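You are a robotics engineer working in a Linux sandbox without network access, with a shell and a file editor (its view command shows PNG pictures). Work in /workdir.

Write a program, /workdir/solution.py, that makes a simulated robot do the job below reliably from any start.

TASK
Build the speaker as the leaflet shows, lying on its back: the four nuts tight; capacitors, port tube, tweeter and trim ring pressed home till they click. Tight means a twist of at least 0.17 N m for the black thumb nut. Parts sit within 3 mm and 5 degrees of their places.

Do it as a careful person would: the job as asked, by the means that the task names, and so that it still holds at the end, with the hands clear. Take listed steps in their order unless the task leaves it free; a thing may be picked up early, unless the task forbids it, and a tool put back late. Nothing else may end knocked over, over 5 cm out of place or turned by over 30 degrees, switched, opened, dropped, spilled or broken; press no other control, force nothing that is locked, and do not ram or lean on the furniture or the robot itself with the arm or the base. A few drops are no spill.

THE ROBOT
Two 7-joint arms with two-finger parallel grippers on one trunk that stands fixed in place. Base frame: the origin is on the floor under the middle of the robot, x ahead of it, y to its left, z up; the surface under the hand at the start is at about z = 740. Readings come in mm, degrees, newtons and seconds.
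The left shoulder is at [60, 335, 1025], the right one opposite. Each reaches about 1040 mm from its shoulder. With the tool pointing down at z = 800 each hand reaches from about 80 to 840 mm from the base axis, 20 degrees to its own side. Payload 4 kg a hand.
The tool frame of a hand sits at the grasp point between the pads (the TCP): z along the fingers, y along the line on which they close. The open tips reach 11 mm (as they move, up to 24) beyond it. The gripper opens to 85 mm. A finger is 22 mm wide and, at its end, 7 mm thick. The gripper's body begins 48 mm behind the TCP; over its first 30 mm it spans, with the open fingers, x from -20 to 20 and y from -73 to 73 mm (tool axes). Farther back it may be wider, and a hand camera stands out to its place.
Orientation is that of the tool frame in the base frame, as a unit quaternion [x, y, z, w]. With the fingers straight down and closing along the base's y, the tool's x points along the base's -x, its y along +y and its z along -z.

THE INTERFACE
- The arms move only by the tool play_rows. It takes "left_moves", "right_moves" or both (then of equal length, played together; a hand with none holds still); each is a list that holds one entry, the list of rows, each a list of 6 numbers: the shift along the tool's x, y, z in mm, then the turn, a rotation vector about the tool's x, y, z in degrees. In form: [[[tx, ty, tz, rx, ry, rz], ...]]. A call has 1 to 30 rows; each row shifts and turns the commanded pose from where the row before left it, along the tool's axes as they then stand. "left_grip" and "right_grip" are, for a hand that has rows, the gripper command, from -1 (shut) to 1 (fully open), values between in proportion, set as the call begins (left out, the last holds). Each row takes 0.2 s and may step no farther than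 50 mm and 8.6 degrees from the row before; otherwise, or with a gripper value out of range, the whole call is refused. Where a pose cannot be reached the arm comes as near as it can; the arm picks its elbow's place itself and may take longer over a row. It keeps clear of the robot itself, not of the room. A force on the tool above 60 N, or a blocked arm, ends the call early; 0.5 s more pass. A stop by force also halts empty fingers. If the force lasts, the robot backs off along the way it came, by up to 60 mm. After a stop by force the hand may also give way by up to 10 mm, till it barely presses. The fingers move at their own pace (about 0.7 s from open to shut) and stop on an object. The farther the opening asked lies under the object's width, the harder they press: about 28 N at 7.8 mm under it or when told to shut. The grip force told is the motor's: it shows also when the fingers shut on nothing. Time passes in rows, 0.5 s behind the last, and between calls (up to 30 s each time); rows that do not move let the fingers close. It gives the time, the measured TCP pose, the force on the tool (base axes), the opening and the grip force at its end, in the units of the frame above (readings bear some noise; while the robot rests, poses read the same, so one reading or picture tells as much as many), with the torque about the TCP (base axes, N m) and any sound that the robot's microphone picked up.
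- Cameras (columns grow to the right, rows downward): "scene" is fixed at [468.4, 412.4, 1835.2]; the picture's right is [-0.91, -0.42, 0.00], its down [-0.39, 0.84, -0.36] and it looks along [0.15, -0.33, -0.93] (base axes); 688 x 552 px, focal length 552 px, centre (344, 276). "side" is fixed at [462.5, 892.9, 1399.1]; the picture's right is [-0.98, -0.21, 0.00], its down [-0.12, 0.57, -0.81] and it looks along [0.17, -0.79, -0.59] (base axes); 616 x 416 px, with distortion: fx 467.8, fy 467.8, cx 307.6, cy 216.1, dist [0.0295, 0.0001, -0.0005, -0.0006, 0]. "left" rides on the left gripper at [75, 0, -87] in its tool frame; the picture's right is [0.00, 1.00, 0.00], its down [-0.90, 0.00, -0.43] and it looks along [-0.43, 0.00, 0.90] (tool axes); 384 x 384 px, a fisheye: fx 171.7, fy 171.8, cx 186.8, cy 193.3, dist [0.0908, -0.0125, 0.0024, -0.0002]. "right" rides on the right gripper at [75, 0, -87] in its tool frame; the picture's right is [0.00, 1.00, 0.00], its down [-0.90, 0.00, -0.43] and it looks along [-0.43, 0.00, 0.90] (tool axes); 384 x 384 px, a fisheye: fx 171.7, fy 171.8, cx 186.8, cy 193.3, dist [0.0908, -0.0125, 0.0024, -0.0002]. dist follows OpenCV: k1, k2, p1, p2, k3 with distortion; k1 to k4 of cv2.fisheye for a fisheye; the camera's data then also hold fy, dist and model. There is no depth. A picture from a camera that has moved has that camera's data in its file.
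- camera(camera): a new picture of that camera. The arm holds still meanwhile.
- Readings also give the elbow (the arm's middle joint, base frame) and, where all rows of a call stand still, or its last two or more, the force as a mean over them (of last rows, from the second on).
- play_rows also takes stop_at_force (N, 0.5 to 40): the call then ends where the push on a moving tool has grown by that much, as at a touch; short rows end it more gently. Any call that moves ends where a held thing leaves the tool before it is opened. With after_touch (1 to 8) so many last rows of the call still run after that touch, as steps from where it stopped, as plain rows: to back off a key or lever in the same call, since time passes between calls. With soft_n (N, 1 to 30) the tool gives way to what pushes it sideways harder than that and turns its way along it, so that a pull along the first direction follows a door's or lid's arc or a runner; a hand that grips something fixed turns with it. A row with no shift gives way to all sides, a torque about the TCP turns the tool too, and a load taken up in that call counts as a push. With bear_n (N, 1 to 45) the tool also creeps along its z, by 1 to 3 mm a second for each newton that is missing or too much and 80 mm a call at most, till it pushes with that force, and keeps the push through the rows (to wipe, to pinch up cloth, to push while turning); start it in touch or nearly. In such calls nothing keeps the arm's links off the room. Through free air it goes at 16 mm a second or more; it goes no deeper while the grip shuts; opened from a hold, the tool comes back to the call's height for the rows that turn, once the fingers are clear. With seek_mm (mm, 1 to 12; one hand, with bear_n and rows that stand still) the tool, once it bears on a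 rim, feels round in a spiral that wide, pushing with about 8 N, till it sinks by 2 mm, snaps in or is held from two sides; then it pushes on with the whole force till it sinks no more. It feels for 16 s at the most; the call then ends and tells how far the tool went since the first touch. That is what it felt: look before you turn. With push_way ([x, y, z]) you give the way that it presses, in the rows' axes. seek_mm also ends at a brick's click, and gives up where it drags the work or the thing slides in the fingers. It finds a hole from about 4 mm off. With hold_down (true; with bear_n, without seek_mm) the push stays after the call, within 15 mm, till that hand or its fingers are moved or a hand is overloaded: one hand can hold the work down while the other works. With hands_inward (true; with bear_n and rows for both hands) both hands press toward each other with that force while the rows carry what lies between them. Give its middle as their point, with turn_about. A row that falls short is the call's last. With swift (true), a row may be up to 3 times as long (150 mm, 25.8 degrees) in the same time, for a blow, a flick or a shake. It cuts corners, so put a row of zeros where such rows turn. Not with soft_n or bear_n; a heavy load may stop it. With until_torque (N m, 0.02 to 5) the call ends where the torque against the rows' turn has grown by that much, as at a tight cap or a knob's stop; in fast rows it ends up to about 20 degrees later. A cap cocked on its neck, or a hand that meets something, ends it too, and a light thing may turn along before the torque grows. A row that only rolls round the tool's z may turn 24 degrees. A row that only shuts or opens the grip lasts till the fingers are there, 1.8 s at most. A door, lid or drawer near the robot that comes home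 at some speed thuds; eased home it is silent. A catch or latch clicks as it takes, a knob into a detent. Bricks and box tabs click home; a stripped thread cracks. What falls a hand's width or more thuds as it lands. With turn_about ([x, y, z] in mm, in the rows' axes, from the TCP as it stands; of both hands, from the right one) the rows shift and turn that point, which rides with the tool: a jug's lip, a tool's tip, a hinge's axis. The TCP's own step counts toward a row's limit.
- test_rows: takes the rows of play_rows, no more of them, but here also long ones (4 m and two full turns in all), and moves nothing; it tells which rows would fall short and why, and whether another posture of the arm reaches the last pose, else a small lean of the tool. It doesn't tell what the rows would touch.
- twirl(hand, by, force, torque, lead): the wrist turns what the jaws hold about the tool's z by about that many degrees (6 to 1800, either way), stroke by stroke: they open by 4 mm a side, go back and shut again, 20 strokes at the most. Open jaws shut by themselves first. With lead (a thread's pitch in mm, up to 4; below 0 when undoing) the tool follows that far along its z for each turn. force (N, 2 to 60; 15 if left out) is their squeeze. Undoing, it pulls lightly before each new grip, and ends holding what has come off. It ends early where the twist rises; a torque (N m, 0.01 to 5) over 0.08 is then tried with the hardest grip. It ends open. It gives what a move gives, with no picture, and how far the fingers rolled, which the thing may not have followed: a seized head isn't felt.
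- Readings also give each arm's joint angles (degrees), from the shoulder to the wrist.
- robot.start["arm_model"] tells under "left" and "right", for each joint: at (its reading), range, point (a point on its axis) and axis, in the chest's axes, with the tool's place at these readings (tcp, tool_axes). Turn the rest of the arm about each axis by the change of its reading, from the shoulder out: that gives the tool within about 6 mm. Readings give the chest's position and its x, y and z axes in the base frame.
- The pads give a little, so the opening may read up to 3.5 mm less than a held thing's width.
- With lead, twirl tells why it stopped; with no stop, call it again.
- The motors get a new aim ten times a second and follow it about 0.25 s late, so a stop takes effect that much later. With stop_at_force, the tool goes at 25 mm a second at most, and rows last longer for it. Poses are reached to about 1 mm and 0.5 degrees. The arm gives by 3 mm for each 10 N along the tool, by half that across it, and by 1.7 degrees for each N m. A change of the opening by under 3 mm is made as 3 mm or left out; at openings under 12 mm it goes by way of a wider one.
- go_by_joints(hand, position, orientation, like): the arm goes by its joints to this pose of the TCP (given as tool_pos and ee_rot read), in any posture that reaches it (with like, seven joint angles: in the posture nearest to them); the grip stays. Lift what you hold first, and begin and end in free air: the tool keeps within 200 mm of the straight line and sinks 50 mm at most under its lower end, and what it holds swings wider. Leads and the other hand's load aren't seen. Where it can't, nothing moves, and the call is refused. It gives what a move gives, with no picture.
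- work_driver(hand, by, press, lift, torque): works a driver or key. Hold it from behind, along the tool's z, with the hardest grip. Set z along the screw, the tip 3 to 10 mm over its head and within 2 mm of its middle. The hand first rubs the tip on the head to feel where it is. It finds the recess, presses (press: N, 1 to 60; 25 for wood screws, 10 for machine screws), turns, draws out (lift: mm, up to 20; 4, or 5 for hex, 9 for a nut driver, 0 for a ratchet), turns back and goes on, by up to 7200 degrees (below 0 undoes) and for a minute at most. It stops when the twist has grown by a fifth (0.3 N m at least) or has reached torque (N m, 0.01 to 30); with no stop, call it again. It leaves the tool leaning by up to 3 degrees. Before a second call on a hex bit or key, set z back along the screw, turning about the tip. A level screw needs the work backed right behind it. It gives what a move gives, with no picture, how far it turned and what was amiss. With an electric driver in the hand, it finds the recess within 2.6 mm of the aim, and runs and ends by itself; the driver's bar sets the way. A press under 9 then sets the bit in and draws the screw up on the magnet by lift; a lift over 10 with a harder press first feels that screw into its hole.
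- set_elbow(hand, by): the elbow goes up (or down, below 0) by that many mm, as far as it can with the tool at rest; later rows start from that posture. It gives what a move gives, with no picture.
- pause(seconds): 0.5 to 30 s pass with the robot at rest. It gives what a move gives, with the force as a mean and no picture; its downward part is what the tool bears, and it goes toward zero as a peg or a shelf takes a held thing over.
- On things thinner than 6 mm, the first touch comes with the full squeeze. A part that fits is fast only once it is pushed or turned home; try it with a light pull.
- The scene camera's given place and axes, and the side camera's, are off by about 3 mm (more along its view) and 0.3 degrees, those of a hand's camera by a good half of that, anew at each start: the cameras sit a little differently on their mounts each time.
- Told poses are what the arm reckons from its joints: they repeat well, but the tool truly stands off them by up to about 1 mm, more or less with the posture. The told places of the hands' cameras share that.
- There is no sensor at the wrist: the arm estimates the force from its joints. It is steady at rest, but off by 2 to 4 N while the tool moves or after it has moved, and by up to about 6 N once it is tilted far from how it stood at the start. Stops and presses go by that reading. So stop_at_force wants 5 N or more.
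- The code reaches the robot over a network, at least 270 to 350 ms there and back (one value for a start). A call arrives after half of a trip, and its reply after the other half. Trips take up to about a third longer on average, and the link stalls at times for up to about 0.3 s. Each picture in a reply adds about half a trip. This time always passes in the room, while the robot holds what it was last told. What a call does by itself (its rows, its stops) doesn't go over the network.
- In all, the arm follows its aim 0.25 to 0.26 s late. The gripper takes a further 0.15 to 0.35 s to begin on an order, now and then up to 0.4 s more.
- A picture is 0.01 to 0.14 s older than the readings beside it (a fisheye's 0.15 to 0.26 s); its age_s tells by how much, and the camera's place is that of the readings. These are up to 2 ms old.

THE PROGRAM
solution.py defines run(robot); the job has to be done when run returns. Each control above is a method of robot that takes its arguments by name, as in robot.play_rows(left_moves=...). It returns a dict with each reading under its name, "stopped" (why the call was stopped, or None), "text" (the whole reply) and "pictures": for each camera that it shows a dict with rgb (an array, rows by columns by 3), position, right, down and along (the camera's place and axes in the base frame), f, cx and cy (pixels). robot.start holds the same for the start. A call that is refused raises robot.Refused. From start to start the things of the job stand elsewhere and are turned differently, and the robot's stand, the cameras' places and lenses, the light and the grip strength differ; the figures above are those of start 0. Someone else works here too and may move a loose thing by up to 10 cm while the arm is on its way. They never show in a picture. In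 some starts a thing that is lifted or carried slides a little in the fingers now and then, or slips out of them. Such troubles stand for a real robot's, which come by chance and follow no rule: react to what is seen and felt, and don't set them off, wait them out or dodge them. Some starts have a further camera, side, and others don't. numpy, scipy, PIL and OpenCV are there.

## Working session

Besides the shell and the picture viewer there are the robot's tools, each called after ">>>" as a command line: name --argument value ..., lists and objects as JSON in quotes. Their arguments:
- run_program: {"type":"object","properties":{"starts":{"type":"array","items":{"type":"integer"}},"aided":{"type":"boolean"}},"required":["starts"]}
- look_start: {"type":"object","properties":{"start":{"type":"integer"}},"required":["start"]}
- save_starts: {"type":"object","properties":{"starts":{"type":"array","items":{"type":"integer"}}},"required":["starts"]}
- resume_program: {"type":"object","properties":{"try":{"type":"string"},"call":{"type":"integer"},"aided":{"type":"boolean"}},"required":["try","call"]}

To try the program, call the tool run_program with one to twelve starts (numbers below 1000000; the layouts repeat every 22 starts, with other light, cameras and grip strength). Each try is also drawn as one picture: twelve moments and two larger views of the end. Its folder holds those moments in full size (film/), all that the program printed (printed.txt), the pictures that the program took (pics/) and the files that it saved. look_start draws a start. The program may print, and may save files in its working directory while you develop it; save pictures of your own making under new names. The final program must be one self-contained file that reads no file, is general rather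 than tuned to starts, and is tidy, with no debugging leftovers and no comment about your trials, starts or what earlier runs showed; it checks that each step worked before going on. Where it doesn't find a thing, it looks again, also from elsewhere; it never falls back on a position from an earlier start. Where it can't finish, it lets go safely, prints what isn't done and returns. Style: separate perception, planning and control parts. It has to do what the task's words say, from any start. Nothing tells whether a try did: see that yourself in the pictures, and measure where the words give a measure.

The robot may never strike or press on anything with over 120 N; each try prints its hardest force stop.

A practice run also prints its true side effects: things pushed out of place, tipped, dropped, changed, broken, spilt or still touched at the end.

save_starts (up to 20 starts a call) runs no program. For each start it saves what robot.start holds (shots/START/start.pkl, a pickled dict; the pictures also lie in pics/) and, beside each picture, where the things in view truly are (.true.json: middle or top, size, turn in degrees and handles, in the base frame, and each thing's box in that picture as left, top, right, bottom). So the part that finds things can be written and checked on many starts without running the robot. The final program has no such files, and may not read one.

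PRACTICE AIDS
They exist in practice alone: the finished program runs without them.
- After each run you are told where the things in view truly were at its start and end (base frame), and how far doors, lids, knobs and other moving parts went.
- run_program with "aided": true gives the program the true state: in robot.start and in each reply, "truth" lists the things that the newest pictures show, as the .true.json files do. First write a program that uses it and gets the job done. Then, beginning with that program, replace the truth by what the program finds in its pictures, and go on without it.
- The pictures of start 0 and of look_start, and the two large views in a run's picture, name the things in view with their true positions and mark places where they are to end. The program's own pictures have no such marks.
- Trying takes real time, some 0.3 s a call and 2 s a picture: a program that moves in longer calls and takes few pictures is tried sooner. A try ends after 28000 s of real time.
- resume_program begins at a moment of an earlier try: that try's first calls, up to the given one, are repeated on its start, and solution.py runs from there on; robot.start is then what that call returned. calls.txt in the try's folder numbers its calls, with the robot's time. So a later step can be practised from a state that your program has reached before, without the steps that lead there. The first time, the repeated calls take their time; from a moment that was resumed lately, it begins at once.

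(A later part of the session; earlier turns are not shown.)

```bash
cd /workdir; cat src/2_perception.py
```

```text
# ======================================================================================
# Perception
# ======================================================================================

PAINTS = {'table': (190, 158, 110), 'wood': (190, 153, 104), 'brown': (128, 94, 74), 'grey': (168, 168, 159),
          'green': (44, 100, 61), 'black': (57, 54, 50), 'foam': (100, 99, 97), 'yellow': (175, 138, 42),
          'orange': (205, 115, 52), 'copper': (140, 80, 48), 'white': (235, 230, 206), 'metal': (185, 180, 160),
          'shadow': (35, 30, 28)}
SIDE_TONE = np.array([-0.55, 0.15, 0.3])
LOOK_ALIKES = (('black', 'foam', 'shadow'), ('wood', 'table'))
PAINT_INDEX = {name: k for k, name in enumerate(PAINTS)}
OPPONENTS = np.array([[1 / 3, 1 / 3, 1 / 3], [2, -2, 0], [0.9, 0.9, -1.8]], np.float32)
DARK_LEVEL = 15
FAINT_STEP = 0.14
FEW_EDGES = 15
CONTACT_SHADOW = 0.3
SEEN, PLAIN, FOUND = 0.36, 0.5, 0.78
CLEARLY_BETTER = 0.22
WORK_AREA = ((480, 990), (-560, 620))
SEARCH_AREA = ((480, 970), (-690, 750))


def tone(rgb):
    """Log brightness, redness and yellowness; light and colour cast only add a constant to them."""
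    return np.log(np.asarray(rgb, np.float32) + DARK_LEVEL) @ OPPONENTS.T


TONES = tone(list(PAINTS.values()))


def sample(image, pixels, how=cv2.INTER_LINEAR):
    pixels = np.asarray(pixels, np.float32)
    if pixels.ndim == 2:
        return sample(image, pixels[None], how)[0]
    return cv2.remap(image, pixels[..., 0], pixels[..., 1], how)


class View:
    """A picture from a hand's fisheye camera."""

    def __init__(self, picture, tool, opening, mount):
        self.rgb = np.asarray(picture['rgb'], np.float32)
        self.focal = np.array([picture['f'], picture['fy']])
        self.centre = np.array([picture['cx'], picture['cy']])
        self.bend = np.r_[picture['dist'][::-1], 1]
        self.told = np.eye(4)
        self.told[:3] = np.transpose([picture[key] for key in ('right', 'down', 'along', 'position')])
        self.tool, self.opening = tool, opening
        self.tones = tone(cv2.GaussianBlur(self.rgb, (0, 0), 0.7))
        self.steps = [cv2.Sobel(self.tones, -1, *order, scale=0.4) for order in ((1, 0), (0, 1))]
        self.odds = None
        self.set_mount(mount)

    def set_mount(self, mount):
        """Takes the camera's offset from its told place, and masks out the hand and the lens's rim."""
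        self.pose = self.told @ mount
        self.eye = self.pose[:3, 3]
        free = np.zeros(self.rgb.shape[:2], np.uint8)
        cv2.circle(free, tuple(int(c) for c in self.centre), int(1.2 * self.focal[0]), 1, -1)
        for points in hand_blocks(self.opening):
            cv2.fillConvexPoly(free, cv2.convexHull(self.project(apply(self.tool, points)).round().astype(np.int32)), 0)
        self.free = cv2.erode(free, np.ones((5, 5)), borderValue=0).astype(np.float32)

    def project(self, points):
        local = (points - self.eye) @ self.pose[:3, :3]
        radius = np.hypot(local[..., 0], local[..., 1]) + 1e-9
        angle = np.minimum(np.arctan2(radius, local[..., 2]), 1.8)
        return local[..., :2] * (angle * np.polyval(self.bend, angle ** 2) / radius)[..., None] * self.focal + self.centre

    def likeness(self, paint):
        """For each pixel, how much it looks like the paint, judged against the table's own colour."""
        if self.odds is None:
            pixels = self.project(table_grid(WORK_AREA, 12, TABLE))
            seen = sample(self.tones, pixels)[sample(self.free, pixels) > 0.9]
            table = np.median(seen, axis=0)
            for _ in range(3):
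                table = np.average(seen, axis=0, weights=np.exp(-20 * length(seen - table) ** 2) + 1e-9)
            off = (self.tones - table + TONES[0])[:, :, None] - TONES
            self.odds = sum(weight * (1 + length((off - shade * SIDE_TONE) / (0.6, 0.35, 0.4)) ** 2) ** -4
                            for shade, weight in ((0, 1), (1, 0.5)))
        alike = next((group for group in LOOK_ALIKES if paint in group), (paint,))
        return (self.odds[..., [PAINT_INDEX[p] for p in alike]].sum(-1) / self.odds.sum(-1)).astype(np.float32)


def table_grid(area, step, z):
    x, y = np.meshgrid(np.arange(*area[0], step), np.arange(*area[1], step), indexing='ij')
    return np.stack([x, y, np.full(x.shape, z)], -1)


def cast(things, eye, rays):
    """What each ray meets first: its distance and the tone that it should have there."""
    depth = (TABLE - eye[2]) / np.minimum(rays[:, 2], -1e-3)
    tones = np.tile(TONES[0], (len(rays), 1))
    for thing in things:
        to_middle = thing.middle - eye
        near = np.flatnonzero(to_middle @ to_middle - (rays @ to_middle) ** 2 < thing.shape.size ** 2 + 1)
        if not len(near):
            continue
        back = inv(thing.pose)
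        local_eye, local_rays, up = apply(back, eye), rays[near] @ back[:3, :3].T, back[:3, 2]
        for solid in thing.shape.solids:
            distance, face = solid.hit(local_eye, local_rays)
            first = distance < depth[near]
            distance, face = distance[first], face[first]
            lit = abs(up[[2, 0, 0, 1]][face]) * (face != 1)
            if solid.round:
                outward = unit((local_eye + distance[:, None] * local_rays[first])[:, :2] - solid.at)
                lit = np.where(face == 2, np.maximum(outward @ up[:2], 0), lit)
            paints = np.where(face == 1, PAINT_INDEX[solid.bore or solid.paint], PAINT_INDEX[solid.paint])
            depth[near[first]] = distance
            tones[near[first]] = TONES[paints] + np.outer(1 - lit, SIDE_TONE) * (solid.paint != 'black')
    return depth, tones


class Relief:
    """How high things stand over each spot of the table, widened by a margin."""
    STEP = 4
    AREA = ((380, 1080), (-700, 760))

    def __init__(self, things, margin):
        grid = table_grid(self.AREA, self.STEP, TABLE)
        eye = np.array([700, 0, 1e5])
        rays = unit(grid - eye).reshape(-1, 3)
        tops = (eye[2] + cast(things, eye, rays)[0] * rays[:, 2]).reshape(grid.shape[:2])
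        width = 2 * int(np.ceil(margin / self.STEP)) + 1
        self.tops = cv2.dilate(tops, cv2.getStructuringElement(cv2.MORPH_ELLIPSE, (width, width)))

    def under(self, points):
        cells = ((points[..., :2] - [a[0] for a in self.AREA]) / self.STEP).round().astype(int)
        cells = np.clip(cells, 0, np.array(self.tops.shape) - 1)
        return self.tops[cells[..., 0], cells[..., 1]]


class Outline:
    """The edges of a thing that a view should show, with the change of tone expected across each."""
    PROBES = np.arange(-1.75, 1.8, 0.5)

    def __init__(self, thing, view, scene):
        pose, eye, self.view = thing.pose, view.eye, view
        scene = [thing] + [t for t in scene if t is not thing]
        edges = np.vstack([s.edges(apply(inv(pose), eye)) for s in thing.shape.solids if s.exact])
        points, along = apply(pose, edges[:, :3]), edges[:, 3:] @ pose[:3, :3].T
        shown = cast(scene, eye, unit(points - eye))[0] > length(points - eye) - 0.3
        shown &= sample(view.free, view.project(points)) > 0.9
        points, along = points[shown], along[shown]
        pixels, reach = view.project(points), length(points - eye)
        across = unit(np.cross(points - eye, along))
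        extents = (view.project(points + 0.01 * along) - pixels) / 0.01
        normals = unit(extents)[:, ::-1] * (1, -1)
        gain = ((view.project(points + 0.05 * across) - pixels) * normals).sum(1, keepdims=True) / 0.05
        normals, gain = normals * np.sign(gain), abs(gain) + 1e-6
        probes = points + self.PROBES[:, None, None] * across / gain
        depth, tones = cast(scene, eye, unit(probes - eye).reshape(-1, 3))
        steps = np.diff(tones.reshape(probes.shape), axis=0)
        places = self.PROBES[1:, None] - 0.25
        blend = np.exp(-0.5 * (places / 1.3) ** 2)
        contrast = (steps * blend[..., None]).sum(0)
        shares = np.maximum((steps * unit(contrast)).sum(-1), 0) * blend
        keep = (shares[len(shares) // 2] > np.maximum(0.05, 0.35 * shares.sum(0)))
        keep &= depth.reshape(probes.shape[:2])[2:-2].min(0) > 0.9 * reach
        pull = (shares * places).sum(0) / (shares.sum(0) + 1e-9)
        self.points, self.pixels = points[keep], (pixels + pull[:, None] * normals)[keep]
        self.normals, self.gain, self.contrast = normals[keep], (across * gain)[keep], unit(contrast)[keep]
        self.weights = np.minimum(length(extents) / 2, 1)[keep]
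        self.doubt = np.interp(length(contrast), [0.2, 0.7, 1.1], [0.9, 0.4, 0.2])[keep]

    def __len__(self):
        return len(self.points)

    def strength(self, steps):
        """How much of the changes of tone (..., edge, 3) is of the expected sort."""
        return np.maximum((steps * self.contrast).sum(-1), self.doubt * length(steps))

    def support(self, pixels):
        """How well the picture bears out each edge (0 to 1) if it lies at these pixels."""
        right, down = (sample(step, pixels) for step in self.view.steps)
        steps = right * self.normals[:, :1] + down * self.normals[:, 1:]
        return self.strength(steps) ** 2 / ((right ** 2 + down ** 2).sum(-1) + FAINT_STEP ** 2)

    def offsets(self, span):
        """For each edge, how many pixels along its normal the picture has it, and a weight for that."""
        along = np.arange(-span - 1.5, span + 1.51, 0.25)
        lines = sample(self.view.rgb, self.pixels + along[:, None, None] * self.normals, cv2.INTER_CUBIC)
        lines = cv2.sepFilter2D(lines, -1, np.ones(1), cv2.getGaussianKernel(13, 2.2))
        steps = 6 * (lines[2:] - lines[:-2]) / (lines.mean(0) + DARK_LEVEL) @ OPPONENTS.T
        strength, along = self.strength(steps), along[2:-2]
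        before, here, after = strength[:-2], strength[1:-1], strength[2:]
        merit = ((here >= before) & (here > after)) * np.sqrt(here) * np.exp(-0.7 * (along[:, None] / span) ** 2)
        best = merit.argmax(0), np.arange(len(self))
        a, b, c = before[best], here[best], after[best]
        between = np.clip(0.5 * (a - c) / (a - 2 * b + c - 1e-9), -1, 1)
        clear = (merit[best] > 0) * b ** 2 / (b ** 2 + (2 * FAINT_STEP) ** 2)
        return along[best[0]] + 0.25 * between, self.weights * clear

    def slopes(self, pivot):
        """Pixels that each edge moves along its normal per unit of a twist about the pivot."""
        return np.c_[self.gain, np.radians(np.cross(self.points - pivot, self.gain))]


def outlines(thing, views, scene):
    return [o for o in (Outline(thing, view, scene) for view in views) if len(o) >= 4]


def match(thing, views, scene):
    """How well the pictures show the thing at its pose, from 0 to 1."""
    seen = outlines(thing, views, scene)
    return sum(o.support(o.pixels) @ o.weights for o in seen) / (sum(o.weights.sum() for o in seen) + 1)


def exactness(thing, views, scene):
    """Like match, but it counts only edges that lie just where they should."""
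    seen = outlines(thing, views, scene)
    borne = sum(weights @ np.exp(-offsets ** 2) for offsets, weights in (o.offsets(2) for o in seen))
    return borne / (sum(o.weights.sum() for o in seen) + FEW_EDGES)


def resemblance(thing, views, scene):
    """How well the thing accounts for what the pictures show beyond the rest of the scene: a correlation."""
    scores = []
    for view in views:
        sight = thing.middle - view.eye
        pixel = max(length(sight) / view.focal[0], thing.shape.size / 35)
        steps = np.arange(-1, 1, 1 / (thing.shape.size / pixel + 6)) * (thing.shape.size + 6 * pixel)
        across = unit(np.cross(sight, view.pose[:3, 0]))
        points = thing.middle + steps[:, None, None] * across + steps[:, None] * unit(np.cross(sight, across))
        rays, pixels = unit(points - view.eye).reshape(-1, 3), view.project(points)
        (far, bare), (near, full) = cast(scene, view.eye, rays), cast(scene + [thing], view.eye, rays)
        full[:, 0] -= CONTACT_SHADOW * (near == far) * np.exp(-thing.distance(view.eye + far[:, None] * rays) / 3)
        bare, full = (cv2.GaussianBlur(tones.reshape(points.shape), (0, 0), 1) for tones in (bare, full))
        own = (near < far).reshape(points.shape[:2]).astype(np.uint8)
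        patch = (cv2.dilate(own, np.ones((11, 11))) > 0) & (sample(view.free, pixels) > 0.9)
        if own[patch].sum() > 30:
            a, b = (d[patch] - d[patch].mean(0) for d in (full - bare, sample(view.tones, pixels) - bare))
            scores.append((unit(a.ravel()) @ unit(b.ravel()), own[patch].sum()))
    scores = np.reshape(scores, (-1, 2))
    return scores[:, 0] @ scores[:, 1] / (scores[:, 1].sum() + 30)


def sweep(thing, views, scene, twists, pivot):
    """Moves the thing by that one of the twists which the pictures bear out best."""
    turns = Rotation.from_rotvec(twists[:, 3:], degrees=True).as_matrix()
    total = -1e-3 * length(twists)
    for outline in outlines(thing, views, scene):
        moved = (outline.points - pivot) @ turns.transpose(0, 2, 1) + pivot + twists[:, None, :3]
        pixels = outline.view.project(moved)
        total += (outline.support(pixels) * sample(outline.view.free, pixels)) @ outline.weights
    thing.pose = twisted(thing.pose, twists[total.argmax()], pivot)


def robust_step(slopes, offsets, weights, so_far, span):
    """A least-squares step that ignores stray edges; each unknown has a prior of unit spread."""
    step = np.zeros(len(so_far))
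    for scale in np.geomspace(span, max(0.3, span / 6), 8):
        trust = 10 * weights / (1 + ((offsets - slopes @ step) / scale) ** 2) ** 2
        step = np.linalg.solve((slopes.T * trust) @ slopes + np.eye(len(step)), slopes.T @ (trust * offsets) - so_far)
    return step


def refine(thing, views, scene, freedom, pivot=None, spans=(2.5, 1.5, 1.2)):
    """Fits the pose to the pictures. The rows of freedom are the twists by which it may well be off."""
    pivot = thing.middle if pivot is None else pivot
    start, amounts = thing.pose, np.zeros(len(freedom))
    for span in spans:
        seen = outlines(thing, views, scene)
        if not seen:
            break
        slopes = np.vstack([o.slopes(pivot) for o in seen]) @ freedom.T
        offsets, weights = np.hstack([o.offsets(span) for o in seen])
        amounts += robust_step(slopes, offsets, weights, amounts, span)
        thing.pose = twisted(start, amounts @ freedom, pivot)
    return match(thing, views, scene)


def leeway(flat, rise=0.0, tilt=0.0, spin=0.0):
    return np.diag([flat, flat, rise, tilt, tilt, spin])


def looks_round(thing):
    return thing.shape.repeats == 0 and abs(thing.pose[2, 2]) > 0.98


def track(thing, views, scene, within, rise=0.0, tilt=0.0):
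    """Finds a thing that lies within so many mm of its pose; gives the match."""
    steps = np.linspace(-within, within, 2 * int(min(within, 8)) + 1)
    swing = 0 if looks_round(thing) else np.degrees(within / max(thing.shape.radius, 30))
    spins = np.linspace(-swing, swing, 7 if swing else 1)
    sweep(thing, views, scene, np.array([(x, y, 0, 0, 0, a) for x, y, a in product(steps, steps, spins)]), thing.middle)
    return refine(thing, views, scene, leeway(3, rise, tilt, swing))


def settle_way_round(thing, views, scene):
    """Turns a nearly symmetrical thing end for end if the pictures show it better so."""
    fits = []
    for pose in (thing.pose, thing.pose @ turn(z=180)):
        thing.pose = pose
        fits.append((track(thing, views, scene, 2), thing.pose))
    thing.pose = max(fits, key=lambda fit: fit[0])[1]


def calibrate_mount(cabinet, views, scene):
    """The offset of a camera from its told place, from pictures of the cabinet at several rolls of the hand."""
    spread, freedom = np.array([2, 2, 2.5, 0.2, 0.2, 0.2]), leeway(5, spin=3)
    start, pivot, amounts = cabinet.pose, cabinet.middle, np.zeros(12)
    for span in (9, 7, 5, 3, 2, 1.5, 1.2):
        seen = outlines(cabinet, views, scene)
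        of_mount = np.vstack([-o.slopes(o.view.eye) @ np.kron(np.eye(2), o.view.pose[:3, :3]) for o in seen])
        slopes = np.c_[of_mount * spread, np.vstack([o.slopes(pivot) for o in seen]) @ freedom.T]
        amounts += robust_step(slopes, *np.hstack([o.offsets(span) for o in seen]), amounts, span)
        cabinet.pose = twisted(start, amounts[6:] @ freedom, pivot)
        mount = twisted(np.eye(4), amounts[:6] * spread, np.zeros(3))
        for view in views:
            view.set_mount(mount)
    return mount


def grain(image, floor):
    """Edges as complex numbers: twice their direction as the angle, their clearness as the size."""
    x, y = (cv2.Sobel(image, -1, *order, scale=0.4).reshape(*image.shape[:2], -1) for order in ((0, 1), (1, 0)))
    return ((x + 1j * y) ** 2).sum(-1) / ((x * x + y * y).sum(-1) + floor ** 2)


def top_view(paint, grid, views, scene):
    """How much the points of a grid look like the paint, and the edges there, over all views that show them."""
    colour, edges, cover = 0, 0, 0.3
    for view in views:
        pixels, sights = view.project(grid), grid[1::3, 1::3] - view.eye
        depth = cast(scene, view.eye, unit(sights).reshape(-1, 3))[0].reshape(sights.shape[:2])
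        shown = cv2.resize((depth > length(sights) - 1).astype(np.float32), grid.shape[1::-1])
        weight = cv2.erode(sample(view.free, pixels), np.ones((3, 3))) * shown * unit(view.eye - grid)[..., 2] ** 2
        likeness = sample(view.likeness(paint), pixels)
        plain = cv2.erode(likeness, np.ones((3, 3))) if paint == 'wood' else 1
        colour = colour + weight * likeness
        edges = edges + weight * plain * grain(sample(view.tones, pixels), FAINT_STEP)
        cover = cover + weight
    return colour / cover, edges / cover


def propose(shape, rest, views, scene, area, ground):
    """Likely poses, best first, of a shape that rests in a given way on the ground (a height for each point)."""
    upright = abs(rest[2, 2]) > 0.9
    level = apply(rest, [0, 0, shape.level if upright else shape.height / 2])[2]
    step = float(np.clip(shape.size / 25, 1.5, 4))
    grid = table_grid(area, step, 0.0)
    grid[..., 2] = ground(grid) + level
    half = int(shape.size / step) + 5
    padded = [fft.next_fast_len(n + 2 * half) for n in grid.shape[:2]]

    def spectrum(image):
        return fft.fft2(image.astype(np.complex64), padded)

    colour, edges = map(spectrum, top_view(shape.paint, grid, views, scene))
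    patch = table_grid([(-half * step, (half + 0.5) * step)] * 2, step, level)
    sweep_to = 1 if upright and not shape.repeats else 360 / max(shape.repeats, 1)
    best, spin = np.full(grid.shape[:2], -1.0, np.float32), np.zeros(grid.shape[:2])
    for angle in np.arange(0, sweep_to, np.degrees(2 * step / shape.size)):
        local = apply(inv(turn(z=angle) @ rest), patch)
        inside = np.any([s.distance(local) < 0 for s in shape.solids if s.paint == shape.paint], 0).astype(np.float32)
        around = (cv2.dilate(inside, np.ones((7, 7))) - inside) * (shape.paint != 'wood')
        rim = grain(cv2.GaussianBlur(inside, (0, 0), 0.6), 2.0)
        answer = edges * spectrum(rim / abs(rim).sum()).conj()
        answer += colour * spectrum(inside / inside.sum() - around / max(around.sum(), 1)).conj()
        score = np.roll(fft.ifft2(answer).real, (half, half), (0, 1))[:len(best), :best.shape[1]]
        spin[score > best], best = angle, np.maximum(best, score)
    peaks = np.argwhere(best >= cv2.dilate(best, np.ones((7, 7))))
    peaks = peaks[np.argsort(-best[tuple(peaks.T)])[:60]]
    return [(best[i, j], shift(*grid[i, j] - level * UP) @ turn(z=spin[i, j]) @ rest) for i, j in peaks]


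def detect(kind, views, scene, count, ground, area=WORK_AREA, attitude=np.eye(4)):
    """The likeliest things of a kind that are not in the scene yet, as (merit, thing), best first."""
    shape, found = SHAPES[kind], []
    for score, pose in propose(shape, shape.resting(attitude), views, scene, area, ground):
        thing = Thing(kind, pose)
        if not thing.clashes(scene + [t for _, t in found], 3):
            found.append((track(thing, views, scene, 3) + score / 2, thing))
        if len(found) == count + 3:
            break
    return sorted(found, key=lambda f: -f[0])[:count]


def around(spot, within):
    return [(centre - within, centre + within) for centre in spot[:2]]


def search(kind, views, scene, area, grounds):
    """Where a thing may lie in any of its rests, on the table or on something, as (merit, thing), best first."""
    found = [(merit + resemblance(thing, views, scene), thing) for rest, ground in product(SHAPES[kind].rests, grounds)
             for merit, thing in detect(kind, views, scene, 3, ground, area, rest)]
    return sorted(found, key=lambda f: -f[0])


def guesses(thing, views, scene):
    """The few places where a lost thing most likely is, as things, best first."""
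    grounds = lambda _: TABLE, Relief(scene, min(0.6 * thing.shape.size, 20)).under
    found, kept = search(thing.kind, views, scene, SEARCH_AREA, grounds), []
    for hunch in (Thing(thing.kind, pose) for pose in thing.haunts):
        found.append((1.5 * track(hunch, views, scene, 3) + resemblance(hunch, views, scene), hunch))
    for merit, guess in sorted(found, key=lambda f: length(f[1].middle - thing.middle) / 800 - f[0]):
        if all(length((guess.middle - other.middle)[:2]) > guess.shape.size for other in kept):
            kept.append(guess)
            if len(kept) < 4: print('  guess', round(merit, 2), guess.middle.round(), round(guess.tilt))  # DEV
    return kept[:3]


def propped(thing, views, scene):
    """The thing at the pose that fits best if it need not lie level, but may lean on something."""
    leaning, dice = Thing(thing.kind, thing.pose), np.random.default_rng(0)
    tilt = min(25, 600 / thing.shape.size)
    twists = dice.normal(size=(3000, 6)) * (3, 3, 0, tilt, tilt, 3)
    turns = Rotation.from_rotvec(twists[:, 3:], degrees=True).as_matrix()
    points = thing.points - thing.middle
    twists[:, 2] = points[:, 2].min() - (turns[:, 2] @ points.T).min(1) + np.maximum(dice.normal(0, 6, len(twists)), 0)
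    for share in (0.4, 0.2, 0):
        sweep(leaning, views, scene, twists, leaning.middle)
        refine(leaning, views, scene, leeway(3, 3, 5, 5), spans=(4, 2.5, 1.5))
        twists = np.vstack([np.zeros(6), share * dice.normal(size=(600, 6)) * (4, 4, 6, tilt, tilt, 6)])
    return leaning


def examine(guess, haunts, views, scene):
    """How a thing lies near a guessed place, by close views from all sides: (merit, thing)."""
    def rated(thing):
        sunk = max(TABLE - 2 - thing.points[:, 2].min(), 0)
        return exactness(thing, views, scene) + resemblance(thing, views, scene) / 2 - sunk / 20, thing

    foot = guess.points[:, 2].min()
    area = around(guess.middle, guess.shape.size + 25)
    things = [guess] + [thing for _, thing in search(guess.kind, views, scene, area, (lambda _: TABLE, lambda _: foot))[:6]]
    things += [Thing(t.kind, twisted(t.pose, np.array([0, 0, 0, 0, 0, 180]), t.middle)) for t in things if not looks_round(t)]
    things += [Thing(guess.kind, pose) for pose in haunts if length((pose - guess.pose)[:2, 3]) < 40]
    for thing in things:
        track(thing, views, scene, 4)
    level = sorted(map(rated, things), key=lambda f: -f[0])
    each_rest = {thing.rest: thing for _, thing in level[::-1]}
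    leaning = max((rated(propped(thing, views, scene)) for thing in each_rest.values()), key=lambda f: f[0])
    print('  examine', *['%.2f %s t%d |' % (m, t.middle.round(), t.tilt) for m, t in [level[0], *map(rated, each_rest.values()), leaning]])  # DEV
    return leaning if leaning[0] > level[0][0] + 0.07 else level[0]


def track_load(part, view, scene, tool, opening):
    """Finds how a held part sits in the fingers, where it may have slid or swung."""
    x, y, z, none = *tool[:3, :3].T, np.zeros(3)
    pivot = apply(tool, [0, 0, fingertip(opening) - 6])
    freedom = np.array([np.r_[0.4 * x, none], np.r_[0.3 * y, none], np.r_[0.6 * UP, none],
                        np.r_[none, 0.7 * y], np.r_[none, 0.5 * x], np.r_[none, UP * bool(part.shape.repeats)]])
    before = part.pose
    if refine(part, [view], scene, freedom, pivot) < SEEN:
        part.pose = before
    steady, merit = part.pose, exactness(part, [view], scene)
    print('  load', part.kind, round(merit, 2), (part.pose - before)[:3, 3].round(1))  # DEV
    part.pose = before
    slips = product(range(-4, 15), range(-9, 10), np.arange(-35, 35.1, 2.5))
    sweep(part, [view], scene, np.array([np.r_[out * x + down * z, swing * y] for down, out, swing in slips]), pivot)
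    refine(part, [view], scene, 2 * freedom, pivot)
    if exactness(part, [view], scene) < merit + CLEARLY_BETTER:
        part.pose = steady
    else: print('  slid', part.kind, round(merit, 2), round(exactness(part, [view], scene), 2), (part.pose - before)[:3, 3].round(1), turn_of(part.pose @ inv(before)).round(1))  # DEV


class Bench:
    """The things on the table, as far as they have been found."""

    def __init__(self):
        self.things, self.fitted = [], []

    def first(self, kind):
        return next(t for t in self.things if t.kind == kind)

    def without(self, *things):
        return [t for t in self.things if t not in things]

    @property
    def work(self):
        """The part of the speaker that shows best from above."""
        cabinet = self.first('cabinet')
        return next((t for t in self.things if t.kind == 'baffle' and t.host is cabinet), cabinet)

    def move_work(self, pose):
        """Puts the whole speaker so that its topmost part has this pose."""
        cabinet = self.first('cabinet')
        cabinet.pose = pose @ inv(self.work.pose) @ cabinet.pose

    def track_work(self, view):
        """Updates the speaker's pose; False if the picture does not show it near there."""
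        work, cabinet = self.work, self.first('cabinet')
        cabinet.pose = shift(*cabinet.pose[:2, 3], TABLE) @ turn(z=azimuth(cabinet.pose[:, 0]))
        before = work.pose
        seen = track(work, [view], self.things, 6, 0.6, 0.1) > SEEN
        found, work.pose = work.pose, before
        if seen:
            self.move_work(found)
        return seen

    def take_stock(self, views):
        """Adds the parts of the kit that the views show; gives the kinds that are still missing."""
        missing = []
        for kind, count in KIT:
            count -= sum(t.kind == kind for t in self.things)
            if not count:
                continue
            foot = TABLE + STAND_HEIGHT * (kind == 'baffle')
            found = [t for merit, t in detect(kind, views, self.things, count, lambda _: foot) if merit > FOUND]
            self.things += found
            missing += [kind] * (count - len(found))
            if found and kind == 'baffle':
                self.things.append(Thing('stand', found[0].pose @ shift(z=-STAND_HEIGHT)))
            if found and kind == 'holder':
                self.things += [Thing('dowel', shift(*place), found[0]) for place in HOLDER_PLACES]
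        return missing
```

```bash
cd /workdir; cat src/1_model.py
```

```text
"""Builds the kit speaker with two arms.

The file has five parts: the shapes of the kit and of the hand, perception (fitting those shapes
to the hand cameras' pictures), planning (grasps, reach and clearance), control (arm motions) and
the job itself. Lengths are in mm, angles in degrees, and poses are 4 x 4 matrices in the base frame.
"""
from dataclasses import dataclass, replace
from functools import cached_property, lru_cache
from itertools import islice, product

import cv2
import numpy as np
from scipy import fft
from scipy.spatial.transform import Rotation

# ======================================================================================
# Shapes
# ======================================================================================

TABLE = 740.0
UP = np.array([0.0, 0.0, 1.0])
SIGNS = (-1, 1)


def shift(x=0.0, y=0.0, z=0.0):
    pose = np.eye(4)
    pose[:3, 3] = x, y, z
    return pose


def turn(x=0.0, y=0.0, z=0.0):
    pose = np.eye(4)
    pose[:3, :3] = Rotation.from_rotvec([x, y, z], degrees=True).as_matrix()
    return pose


def turn_of(pose):
    return Rotation.from_matrix(pose[:3, :3]).as_rotvec(degrees=True)


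def inv(pose):
    return np.linalg.inv(pose)


def apply(pose, points):
    return np.asarray(points) @ pose[:3, :3].T + pose[:3, 3]


def twisted(pose, twist, pivot):
    """The pose after a shift (twist[:3]) and a turn (twist[3:]) about the pivot."""
    return shift(*(pivot + twist[:3])) @ turn(*twist[3:]) @ shift(*-pivot) @ pose


def length(vectors):
    return np.linalg.norm(vectors, axis=-1)


def unit(vectors):
    return vectors / (length(vectors)[..., None] + 1e-12)


def wrap(angle):
    return (angle + 180) % 360 - 180


def azimuth(vector):
    return np.degrees(np.arctan2(vector[1], vector[0]))


def angle_between(a, b):
    return np.degrees(np.arccos(np.clip(unit(a) @ unit(b), -1, 1)))


@dataclass(frozen=True)
class Solid:
    """An upright cylinder (size: radius) or box (size: half sides), with round holes (x, y, r)."""
    paint: str
    z: tuple
    size: object
    at: tuple = (0, 0)
    holes: tuple = ()
    bore: str = None
    exact: bool = True

    @property
    def round(self):
        return np.isscalar(self.size)

    def distance(self, points):
        """Signed distance of points from the surface."""
        flat = points[..., :2] - self.at
        if self.round:
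            side = length(flat) - self.size
        else:
            over = abs(flat) - self.size
            side = length(np.maximum(over, 0)) + np.minimum(over.max(-1), 0)
        for x, y, r in self.holes:
            side = np.maximum(side, r - length(points[..., :2] - (x, y)))
        cap = np.maximum(self.z[0] - points[..., 2], points[..., 2] - self.z[1])
        return np.hypot(np.maximum(side, 0), np.maximum(cap, 0)) + np.minimum(np.maximum(side, cap), 0)

    def hit(self, eye, rays):
        """Where rays from the eye meet it: distance and face (0 end, 1 bore, 2 and 3 sides)."""
        def slab(axis, low, high):
            a, b = (low - eye[axis]) / rays[:, axis], (high - eye[axis]) / rays[:, axis]
            return np.minimum(a, b), np.maximum(a, b)

        def tube(x, y, r):
            start = eye[:2] - (x, y)
            a, b = rays[:, 0] ** 2 + rays[:, 1] ** 2, rays[:, :2] @ start
            gap = b * b - a * (start @ start - r * r)
            root = np.where(gap > 0, np.sqrt(abs(gap)), -1e9)
            return (-b - root) / a, (-b + root) / a

        rays = np.where(abs(rays) < 1e-9, 1e-9, rays)
        near, far = slab(2, *self.z)
        face = np.zeros(len(rays), int)
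        if self.round:
            sides = [tube(*self.at, self.size)]
        else:
            sides = [slab(k, self.at[k] - self.size[k], self.at[k] + self.size[k]) for k in (0, 1)]
        for k, (enter, leave) in enumerate(sides):
            face[enter > near] = 2 + k
            near, far = np.maximum(near, enter), np.minimum(far, leave)
        for hole in self.holes:
            enter, leave = tube(*hole)
            within = (enter <= near) & (near <= leave)
            near, face = np.where(within, leave, near), np.where(within, 1, face)
        return np.where((near < far) & (near > 0), near, np.inf), face

    def edges(self, eye):
        """Short pieces (middle, extent) of its rims and of its upright edges as seen from the eye."""
        def circle(x, y, r, z):
            a = np.linspace(0, 2 * np.pi, int(np.clip(2.5 * r, 16, 64)), endpoint=False)
            return np.c_[x + r * np.cos(a), y + r * np.sin(a), z + 0 * a, r * a[1] * np.c_[-np.sin(a), np.cos(a), 0 * a]]

        def line(a, b):
            a, b = np.array(a, float), np.array(b, float)
            count = int(np.clip(length(b - a) / 4, 1, 24))
            share = (np.arange(count)[:, None] + 0.5) / count
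            return np.c_[a + share * (b - a), np.tile((b - a) / count, (count, 1))]

        found = [circle(*hole, z) for hole in self.holes for z in self.z]
        if self.round:
            found += [circle(*self.at, self.size, z) for z in self.z]
            away = eye[:2] - self.at
            spread = np.arccos(min(1, self.size / (length(away) + 1e-9)))
            angles = [np.arctan2(away[1], away[0]) + s * spread for s in SIGNS]
            corners = [self.at + self.size * np.array([np.cos(a), np.sin(a)]) for a in angles]
        else:
            corners = [self.at + np.multiply(s, self.size) for s in ((1, 1), (-1, 1), (-1, -1), (1, -1))]
            found += [line((*corners[k - 1], z), (*corners[k], z)) for k in range(4) for z in self.z]
        if self.z[1] - self.z[0] > 5:
            found += [line((*c, self.z[0]), (*c, self.z[1])) for c in corners]
        return np.vstack(found)


@dataclass(frozen=True)
class Shape:
    paint: str  # of its tell-tale outline,
    level: float  # which lies at this height
    repeats: int  # how often it is the same in a turn; 0 if it is round
    solids: tuple
    falls: tuple = ()  # turns that it may lie in after a fall, the easiest to undo first
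    flips: bool = False  # whether it is the same upside down
    brinks: tuple = ()  # tilts from which it falls upright by itself

    @cached_property
    def rests(self):
        return [np.eye(4)] + [turn(*fall) for fall in self.falls]

    @cached_property
    def twins(self):
        """The moves in its own frame that leave it looking the same."""
        ends = [np.eye(4)] + [shift(z=self.height) @ turn(x=180)] * self.flips
        return [turn(z=angle) @ end for end in ends for angle in range(0, 360, 360 // (self.repeats or 24))]

    @cached_property
    def height(self):
        return max(s.z[1] for s in self.solids)

    @cached_property
    def radius(self):
        return max(length(s.at) + s.size if s.round else length(np.abs(s.at) + s.size) for s in self.solids)

    @cached_property
    def size(self):
        return np.hypot(self.radius, self.height / 2)

    @cached_property
    def points(self):
        return np.vstack([solid.edges(np.array([1e3, 0, 0]))[:, :3] for solid in self.solids])

    def distance(self, points):
        return np.min([s.distance(points) for s in self.solids], axis=0)

    def resting(self, attitude):
        """Its pose when it lies turned that way on the plane z = 0, with its middle over the origin."""
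        middle = apply(attitude, [0, 0, self.height / 2])
        return shift(*-middle[:2], -apply(attitude, self.points)[:, 2].min()) @ attitude


def bore(r, x=0, y=0):
    return ((x, y, r),)


STUDS = ((-113, 63), (-113, -63), (113, -63), (113, 63))
DOWEL_HOLES = ((-75, 72.5), (-75, -72.5), (50, 72.5), (50, -72.5))
SOCKETS = ((8, 22), (8, -22))
POST = (-22, 0)
BRACE_SLOT = 3.0
WOOFER_HOLE, TWEETER_HOLE, PORT_HOLE = (-55, 0), (42, 0), (96, 0)
STAND_HEIGHT = 14
HOLDER_PLACES = tuple((x, 0, 4) for x in (-60, -20, 20, 60))

SHAPES = {
    'cabinet': Shape('brown', 74.5, 1, (
        Solid('wood', (0, 9), (115, 65), exact=False),
        *(Solid('brown', (0, 75), (130, 7.5), (0, 72.5 * s), bore='shadow',
                holes=tuple((x, y, 4.15) for x, y in DOWEL_HOLES if y * s > 0)) for s in SIGNS),
        *(Solid('brown', (0, 75), (7.5, 65), (122.5 * s, 0)) for s in SIGNS),
        *(Solid('wood', (9, 75), (7, 7), (108 * s, 58 * t), exact=False) for s in SIGNS for t in SIGNS),
        *(Solid('wood', (9, 66), (2, 4.5), (BRACE_SLOT + 8.5 * s, 60.5 * t), exact=False) for s in SIGNS for t in SIGNS),
        *(Solid('metal', (75, 95), 3, at, exact=False) for at in STUDS),
        *(Solid('metal', (9, 27), 2.5, (23, 27 * s), exact=False) for s in SIGNS))),
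    'baffle': Shape('grey', 11.5, 1, (
        Solid('grey', (0, 12), (130, 80), holes=(
            (*WOOFER_HOLE, 43.7), (*TWEETER_HOLE, 19.3), (*PORT_HOLE, 15.3),
            *((*at, 3.6) for at in STUDS), *((*at, 4.4) for at in DOWEL_HOLES))),)),
    'stand': Shape('wood', 13.5, 1, (
        Solid('wood', (0, 5), (85, 7), (-15, 0), exact=False),
        *(Solid('wood', (0, STAND_HEIGHT), (5.5, 70), (x, 0), exact=False) for x in (-100, 10, 70)))),
    'board': Shape('green', 1.2, 1, (
        Solid('green', (0, 1.7), (45, 35), holes=((-37, 27, 3.2), (-37, -27, 3.2))),
        *(Solid('black', (1.7, 10), 10.7, at, bore(8.4, *at)) for at in SOCKETS),
        Solid('white', (1.7, 20.3), 3.8, POST),
        Solid('orange', (1.7, 19), (6.5, 10), (36, 0), exact=False)), ((0, 180),), brinks=(-65, 65)),
    'holder': Shape('brown', 13.5, 2, (Solid('brown', (0, 14), (80, 15)),)),
    'woofer': Shape('yellow', 45.5, 0, (
        Solid('black', (0, 30), 29, exact=False), Solid('black', (30, 44), 42, holes=bore(37), exact=False),
        Solid('yellow', (30, 46), 37, exact=False), Solid('black', (44.3, 48.8), 52.3, holes=bore(36)),
        Solid('metal', (41, 67), 11, exact=False)), ((0, 62), (0, 156))),
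    'ring': Shape('black', 9, 0, (
        Solid('black', (0, 10.7), 60.1, holes=bore(53)), Solid('black', (3.7, 9.3), 54, holes=bore(45.7)),
        Solid('black', (9.3, 12), 56, holes=bore(50), exact=False))),
    'tweeter': Shape('black', 31, 0, (
        Solid('table', (0, 23), 18.7, exact=False), Solid('black', (23, 31.6), 25.8),
        Solid('yellow', (31.6, 32.8), 16), Solid('black', (32.8, 39), 11, exact=False)), ((0, 73), (0, 165))),
    'port': Shape('black', 54, 0, (
        Solid('black', (0, 1), 13), Solid('black', (1, 44.6), 14.4), Solid('black', (44.6, 54.4), 19.8)),
        ((0, 83), (0, 180))),
    'pad': Shape('foam', 23, 2, (
        Solid('foam', (0, 25), (35, 15), exact=False), Solid('foam', (1, 24), (37.3, 16.7))),
        ((0, 90), (90, 0)), flips=True),
    'held pad': Shape('foam', 23, 2, (Solid('foam', (1, 24), (37.3, 8.8)),)),
    'coil': Shape('black', 15.5, 0, (
        Solid('black', (0, 1), 16, holes=bore(4.9)), Solid('copper', (1, 15), 15, holes=bore(5), exact=False),
        Solid('black', (15, 16), 15.9, holes=bore(4.9))), ((0, 90),), flips=True),
    'nut': Shape('black', 13, 0, (
        Solid('black', (0, 4.5), 7, holes=bore(3), bore='shadow'),
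        Solid('black', (4.5, 14), 12.3, holes=bore(3), bore='shadow')), ((0, 90), (0, 180))),
    'capacitor': Shape('yellow', 16, 0, (
        Solid('yellow', (0, 2.5), 6.5), Solid('yellow', (2.5, 23.9), 8), Solid('metal', (23.9, 24), 6)),
        ((0, 90), (0, 180))),
    'brace': Shape('wood', 29, 2, (Solid('wood', (0, 29.7), (6, 64)),), ((90, 0), (0, 90)), flips=True),
    'dowel': Shape('wood', 29, 0, (Solid('wood', (0, 30), 3), Solid('wood', (0.8, 29.2), 3.9)), ((0, 90),), flips=True),
}
KIT = (('baffle', 1), ('woofer', 1), ('ring', 1), ('board', 1), ('holder', 1), ('pad', 2), ('tweeter', 1),
       ('port', 1), ('coil', 1), ('nut', 4), ('capacitor', 2), ('brace', 1))


class Thing:
    """A shape at a pose, which is kept relative to its host; its origin is the middle of its underside."""

    def __init__(self, kind, local, host=None):
        self.kind, self.shape = kind, SHAPES[kind]
        self.local, self.host = local, host
        self.haunts = []  # poses at which it is worth looking for if it gets lost
        self.blanks = []  # places where it was thought to be, but was not

    @property
    def pose(self):
        return self.local if self.host is None else self.host.pose @ self.local

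    @pose.setter
    def pose(self, pose):
        self.local = pose if self.host is None else inv(self.host.pose) @ pose

    @property
    def middle(self):
        return apply(self.pose, [0, 0, self.shape.height / 2])

    @property
    def points(self):
        return apply(self.pose, self.shape.points)

    @property
    def tilt(self):
        return angle_between(self.pose[:3, 2], UP)

    @property
    def rest(self):
        """Which of its shape's rests it is nearest to; 0 is upright."""
        ups = [(self.pose @ twin)[2, :3] for twin in self.shape.twins]
        return int(np.argmax([max(up @ rest[2, :3] for up in ups) for rest in self.shape.rests]))

    def lies_at(self, pose, above):
        """Whether it has that pose, but for standing up to so much higher."""
        off = self.pose[:3, 3] - pose[:3, 3]
        turned = min(length(turn_of(inv(pose) @ self.pose @ twin)) for twin in self.shape.twins)
        return length(off[:2]) < 3 and -3 < off[2] < above and turned < 9

    def misses_at(self, spot):
        return sum(length(spot - blank) < 4 for blank in self.blanks)

    def put_at(self, pose):
        """It now lies loose at this pose."""
        self.host = None
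        self.local = pose @ self.shape.twins[-1] if self.shape.flips and pose[2, 2] < 0 else pose

    def ride_on(self, host):
        """From now on it moves with the host: another thing, an arm, or None for the table."""
        pose = self.pose
        self.host = host
        self.pose = pose

    def distance(self, points):
        return self.shape.distance(apply(inv(self.pose), points))

    def overlap(self, other):
        """How deep the two would lie in each other."""
        if length(self.middle - other.middle) > self.shape.size + other.shape.size:
            return 0.0
        cores = [(t.middle + share * (t.points - t.middle), o) for t, o in ((self, other), (other, self)) for share in (1, 0.6)]
        return -min(o.distance(points[t.distance(points) < 0.5]).min(initial=0)
                    for (points, o), t in zip(cores, (self, self, other, other)))

    def clashes(self, things, depth):
        """Whether it would lie deeper than that in one of the things, or is just one of them over again."""
        return any(self.overlap(other) > depth + 6 * (other.kind == 'pad')
                   or (other.kind == self.kind and length(self.middle - other.middle) < self.shape.size / 2)
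                   for other in things)


def fingertip(opening):
    """How far the fingertips reach beyond the TCP."""
    return np.sqrt(57.15 ** 2 - (opening / 2 - 5.7) ** 2) - 32.9


def hand_blocks(opening):
    """The links of the gripper and its palm, each as a cloud of points in the tool frame."""
    def block(a, b, thick, wide):
        a, b = np.array(a, float), np.array(b, float)
        across = unit(b - a)[::-1] * (thick, -thick)
        steps = np.linspace(0, 1, int(length(b - a) / 6) + 2)
        return np.array([(x, *(a + t * (b - a) + s * across))
                         for x in np.linspace(-wide, wide, 5) for t in steps for s in SIGNS])

    pad, tip = opening / 2, fingertip(opening)
    swing = np.arcsin(36.8 / 57.15) - np.arcsin((pad - 5.7) / 57.15) - 0.12
    knee = (30.6 + 31.7 * np.cos(swing), -84.4 + 31.7 * np.sin(swing))
    finger = [block((pad + 3.5, tip), (pad + 3.5, tip - 38), 3.5, 11),
              block((pad + 6, tip - 14), (pad + 11, tip - 42), 5.5, 8),
              block((pad + 1, tip - 44), (pad + 29, tip - 53), 6, 13.5),
              block((12.7, -78), (pad + 9, tip - 42), 7.5, 19.5),
              block(knee, (pad + 25, tip - 51), 6, 13.5)]
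    palm = [block((y, z), (y, -150), 13, wide) for y in (-25, 0, 25) for z, wide in ((-47, 18), (-68, 37))]
    return finger + [points * (1, -1, 1) for points in finger] + palm
```

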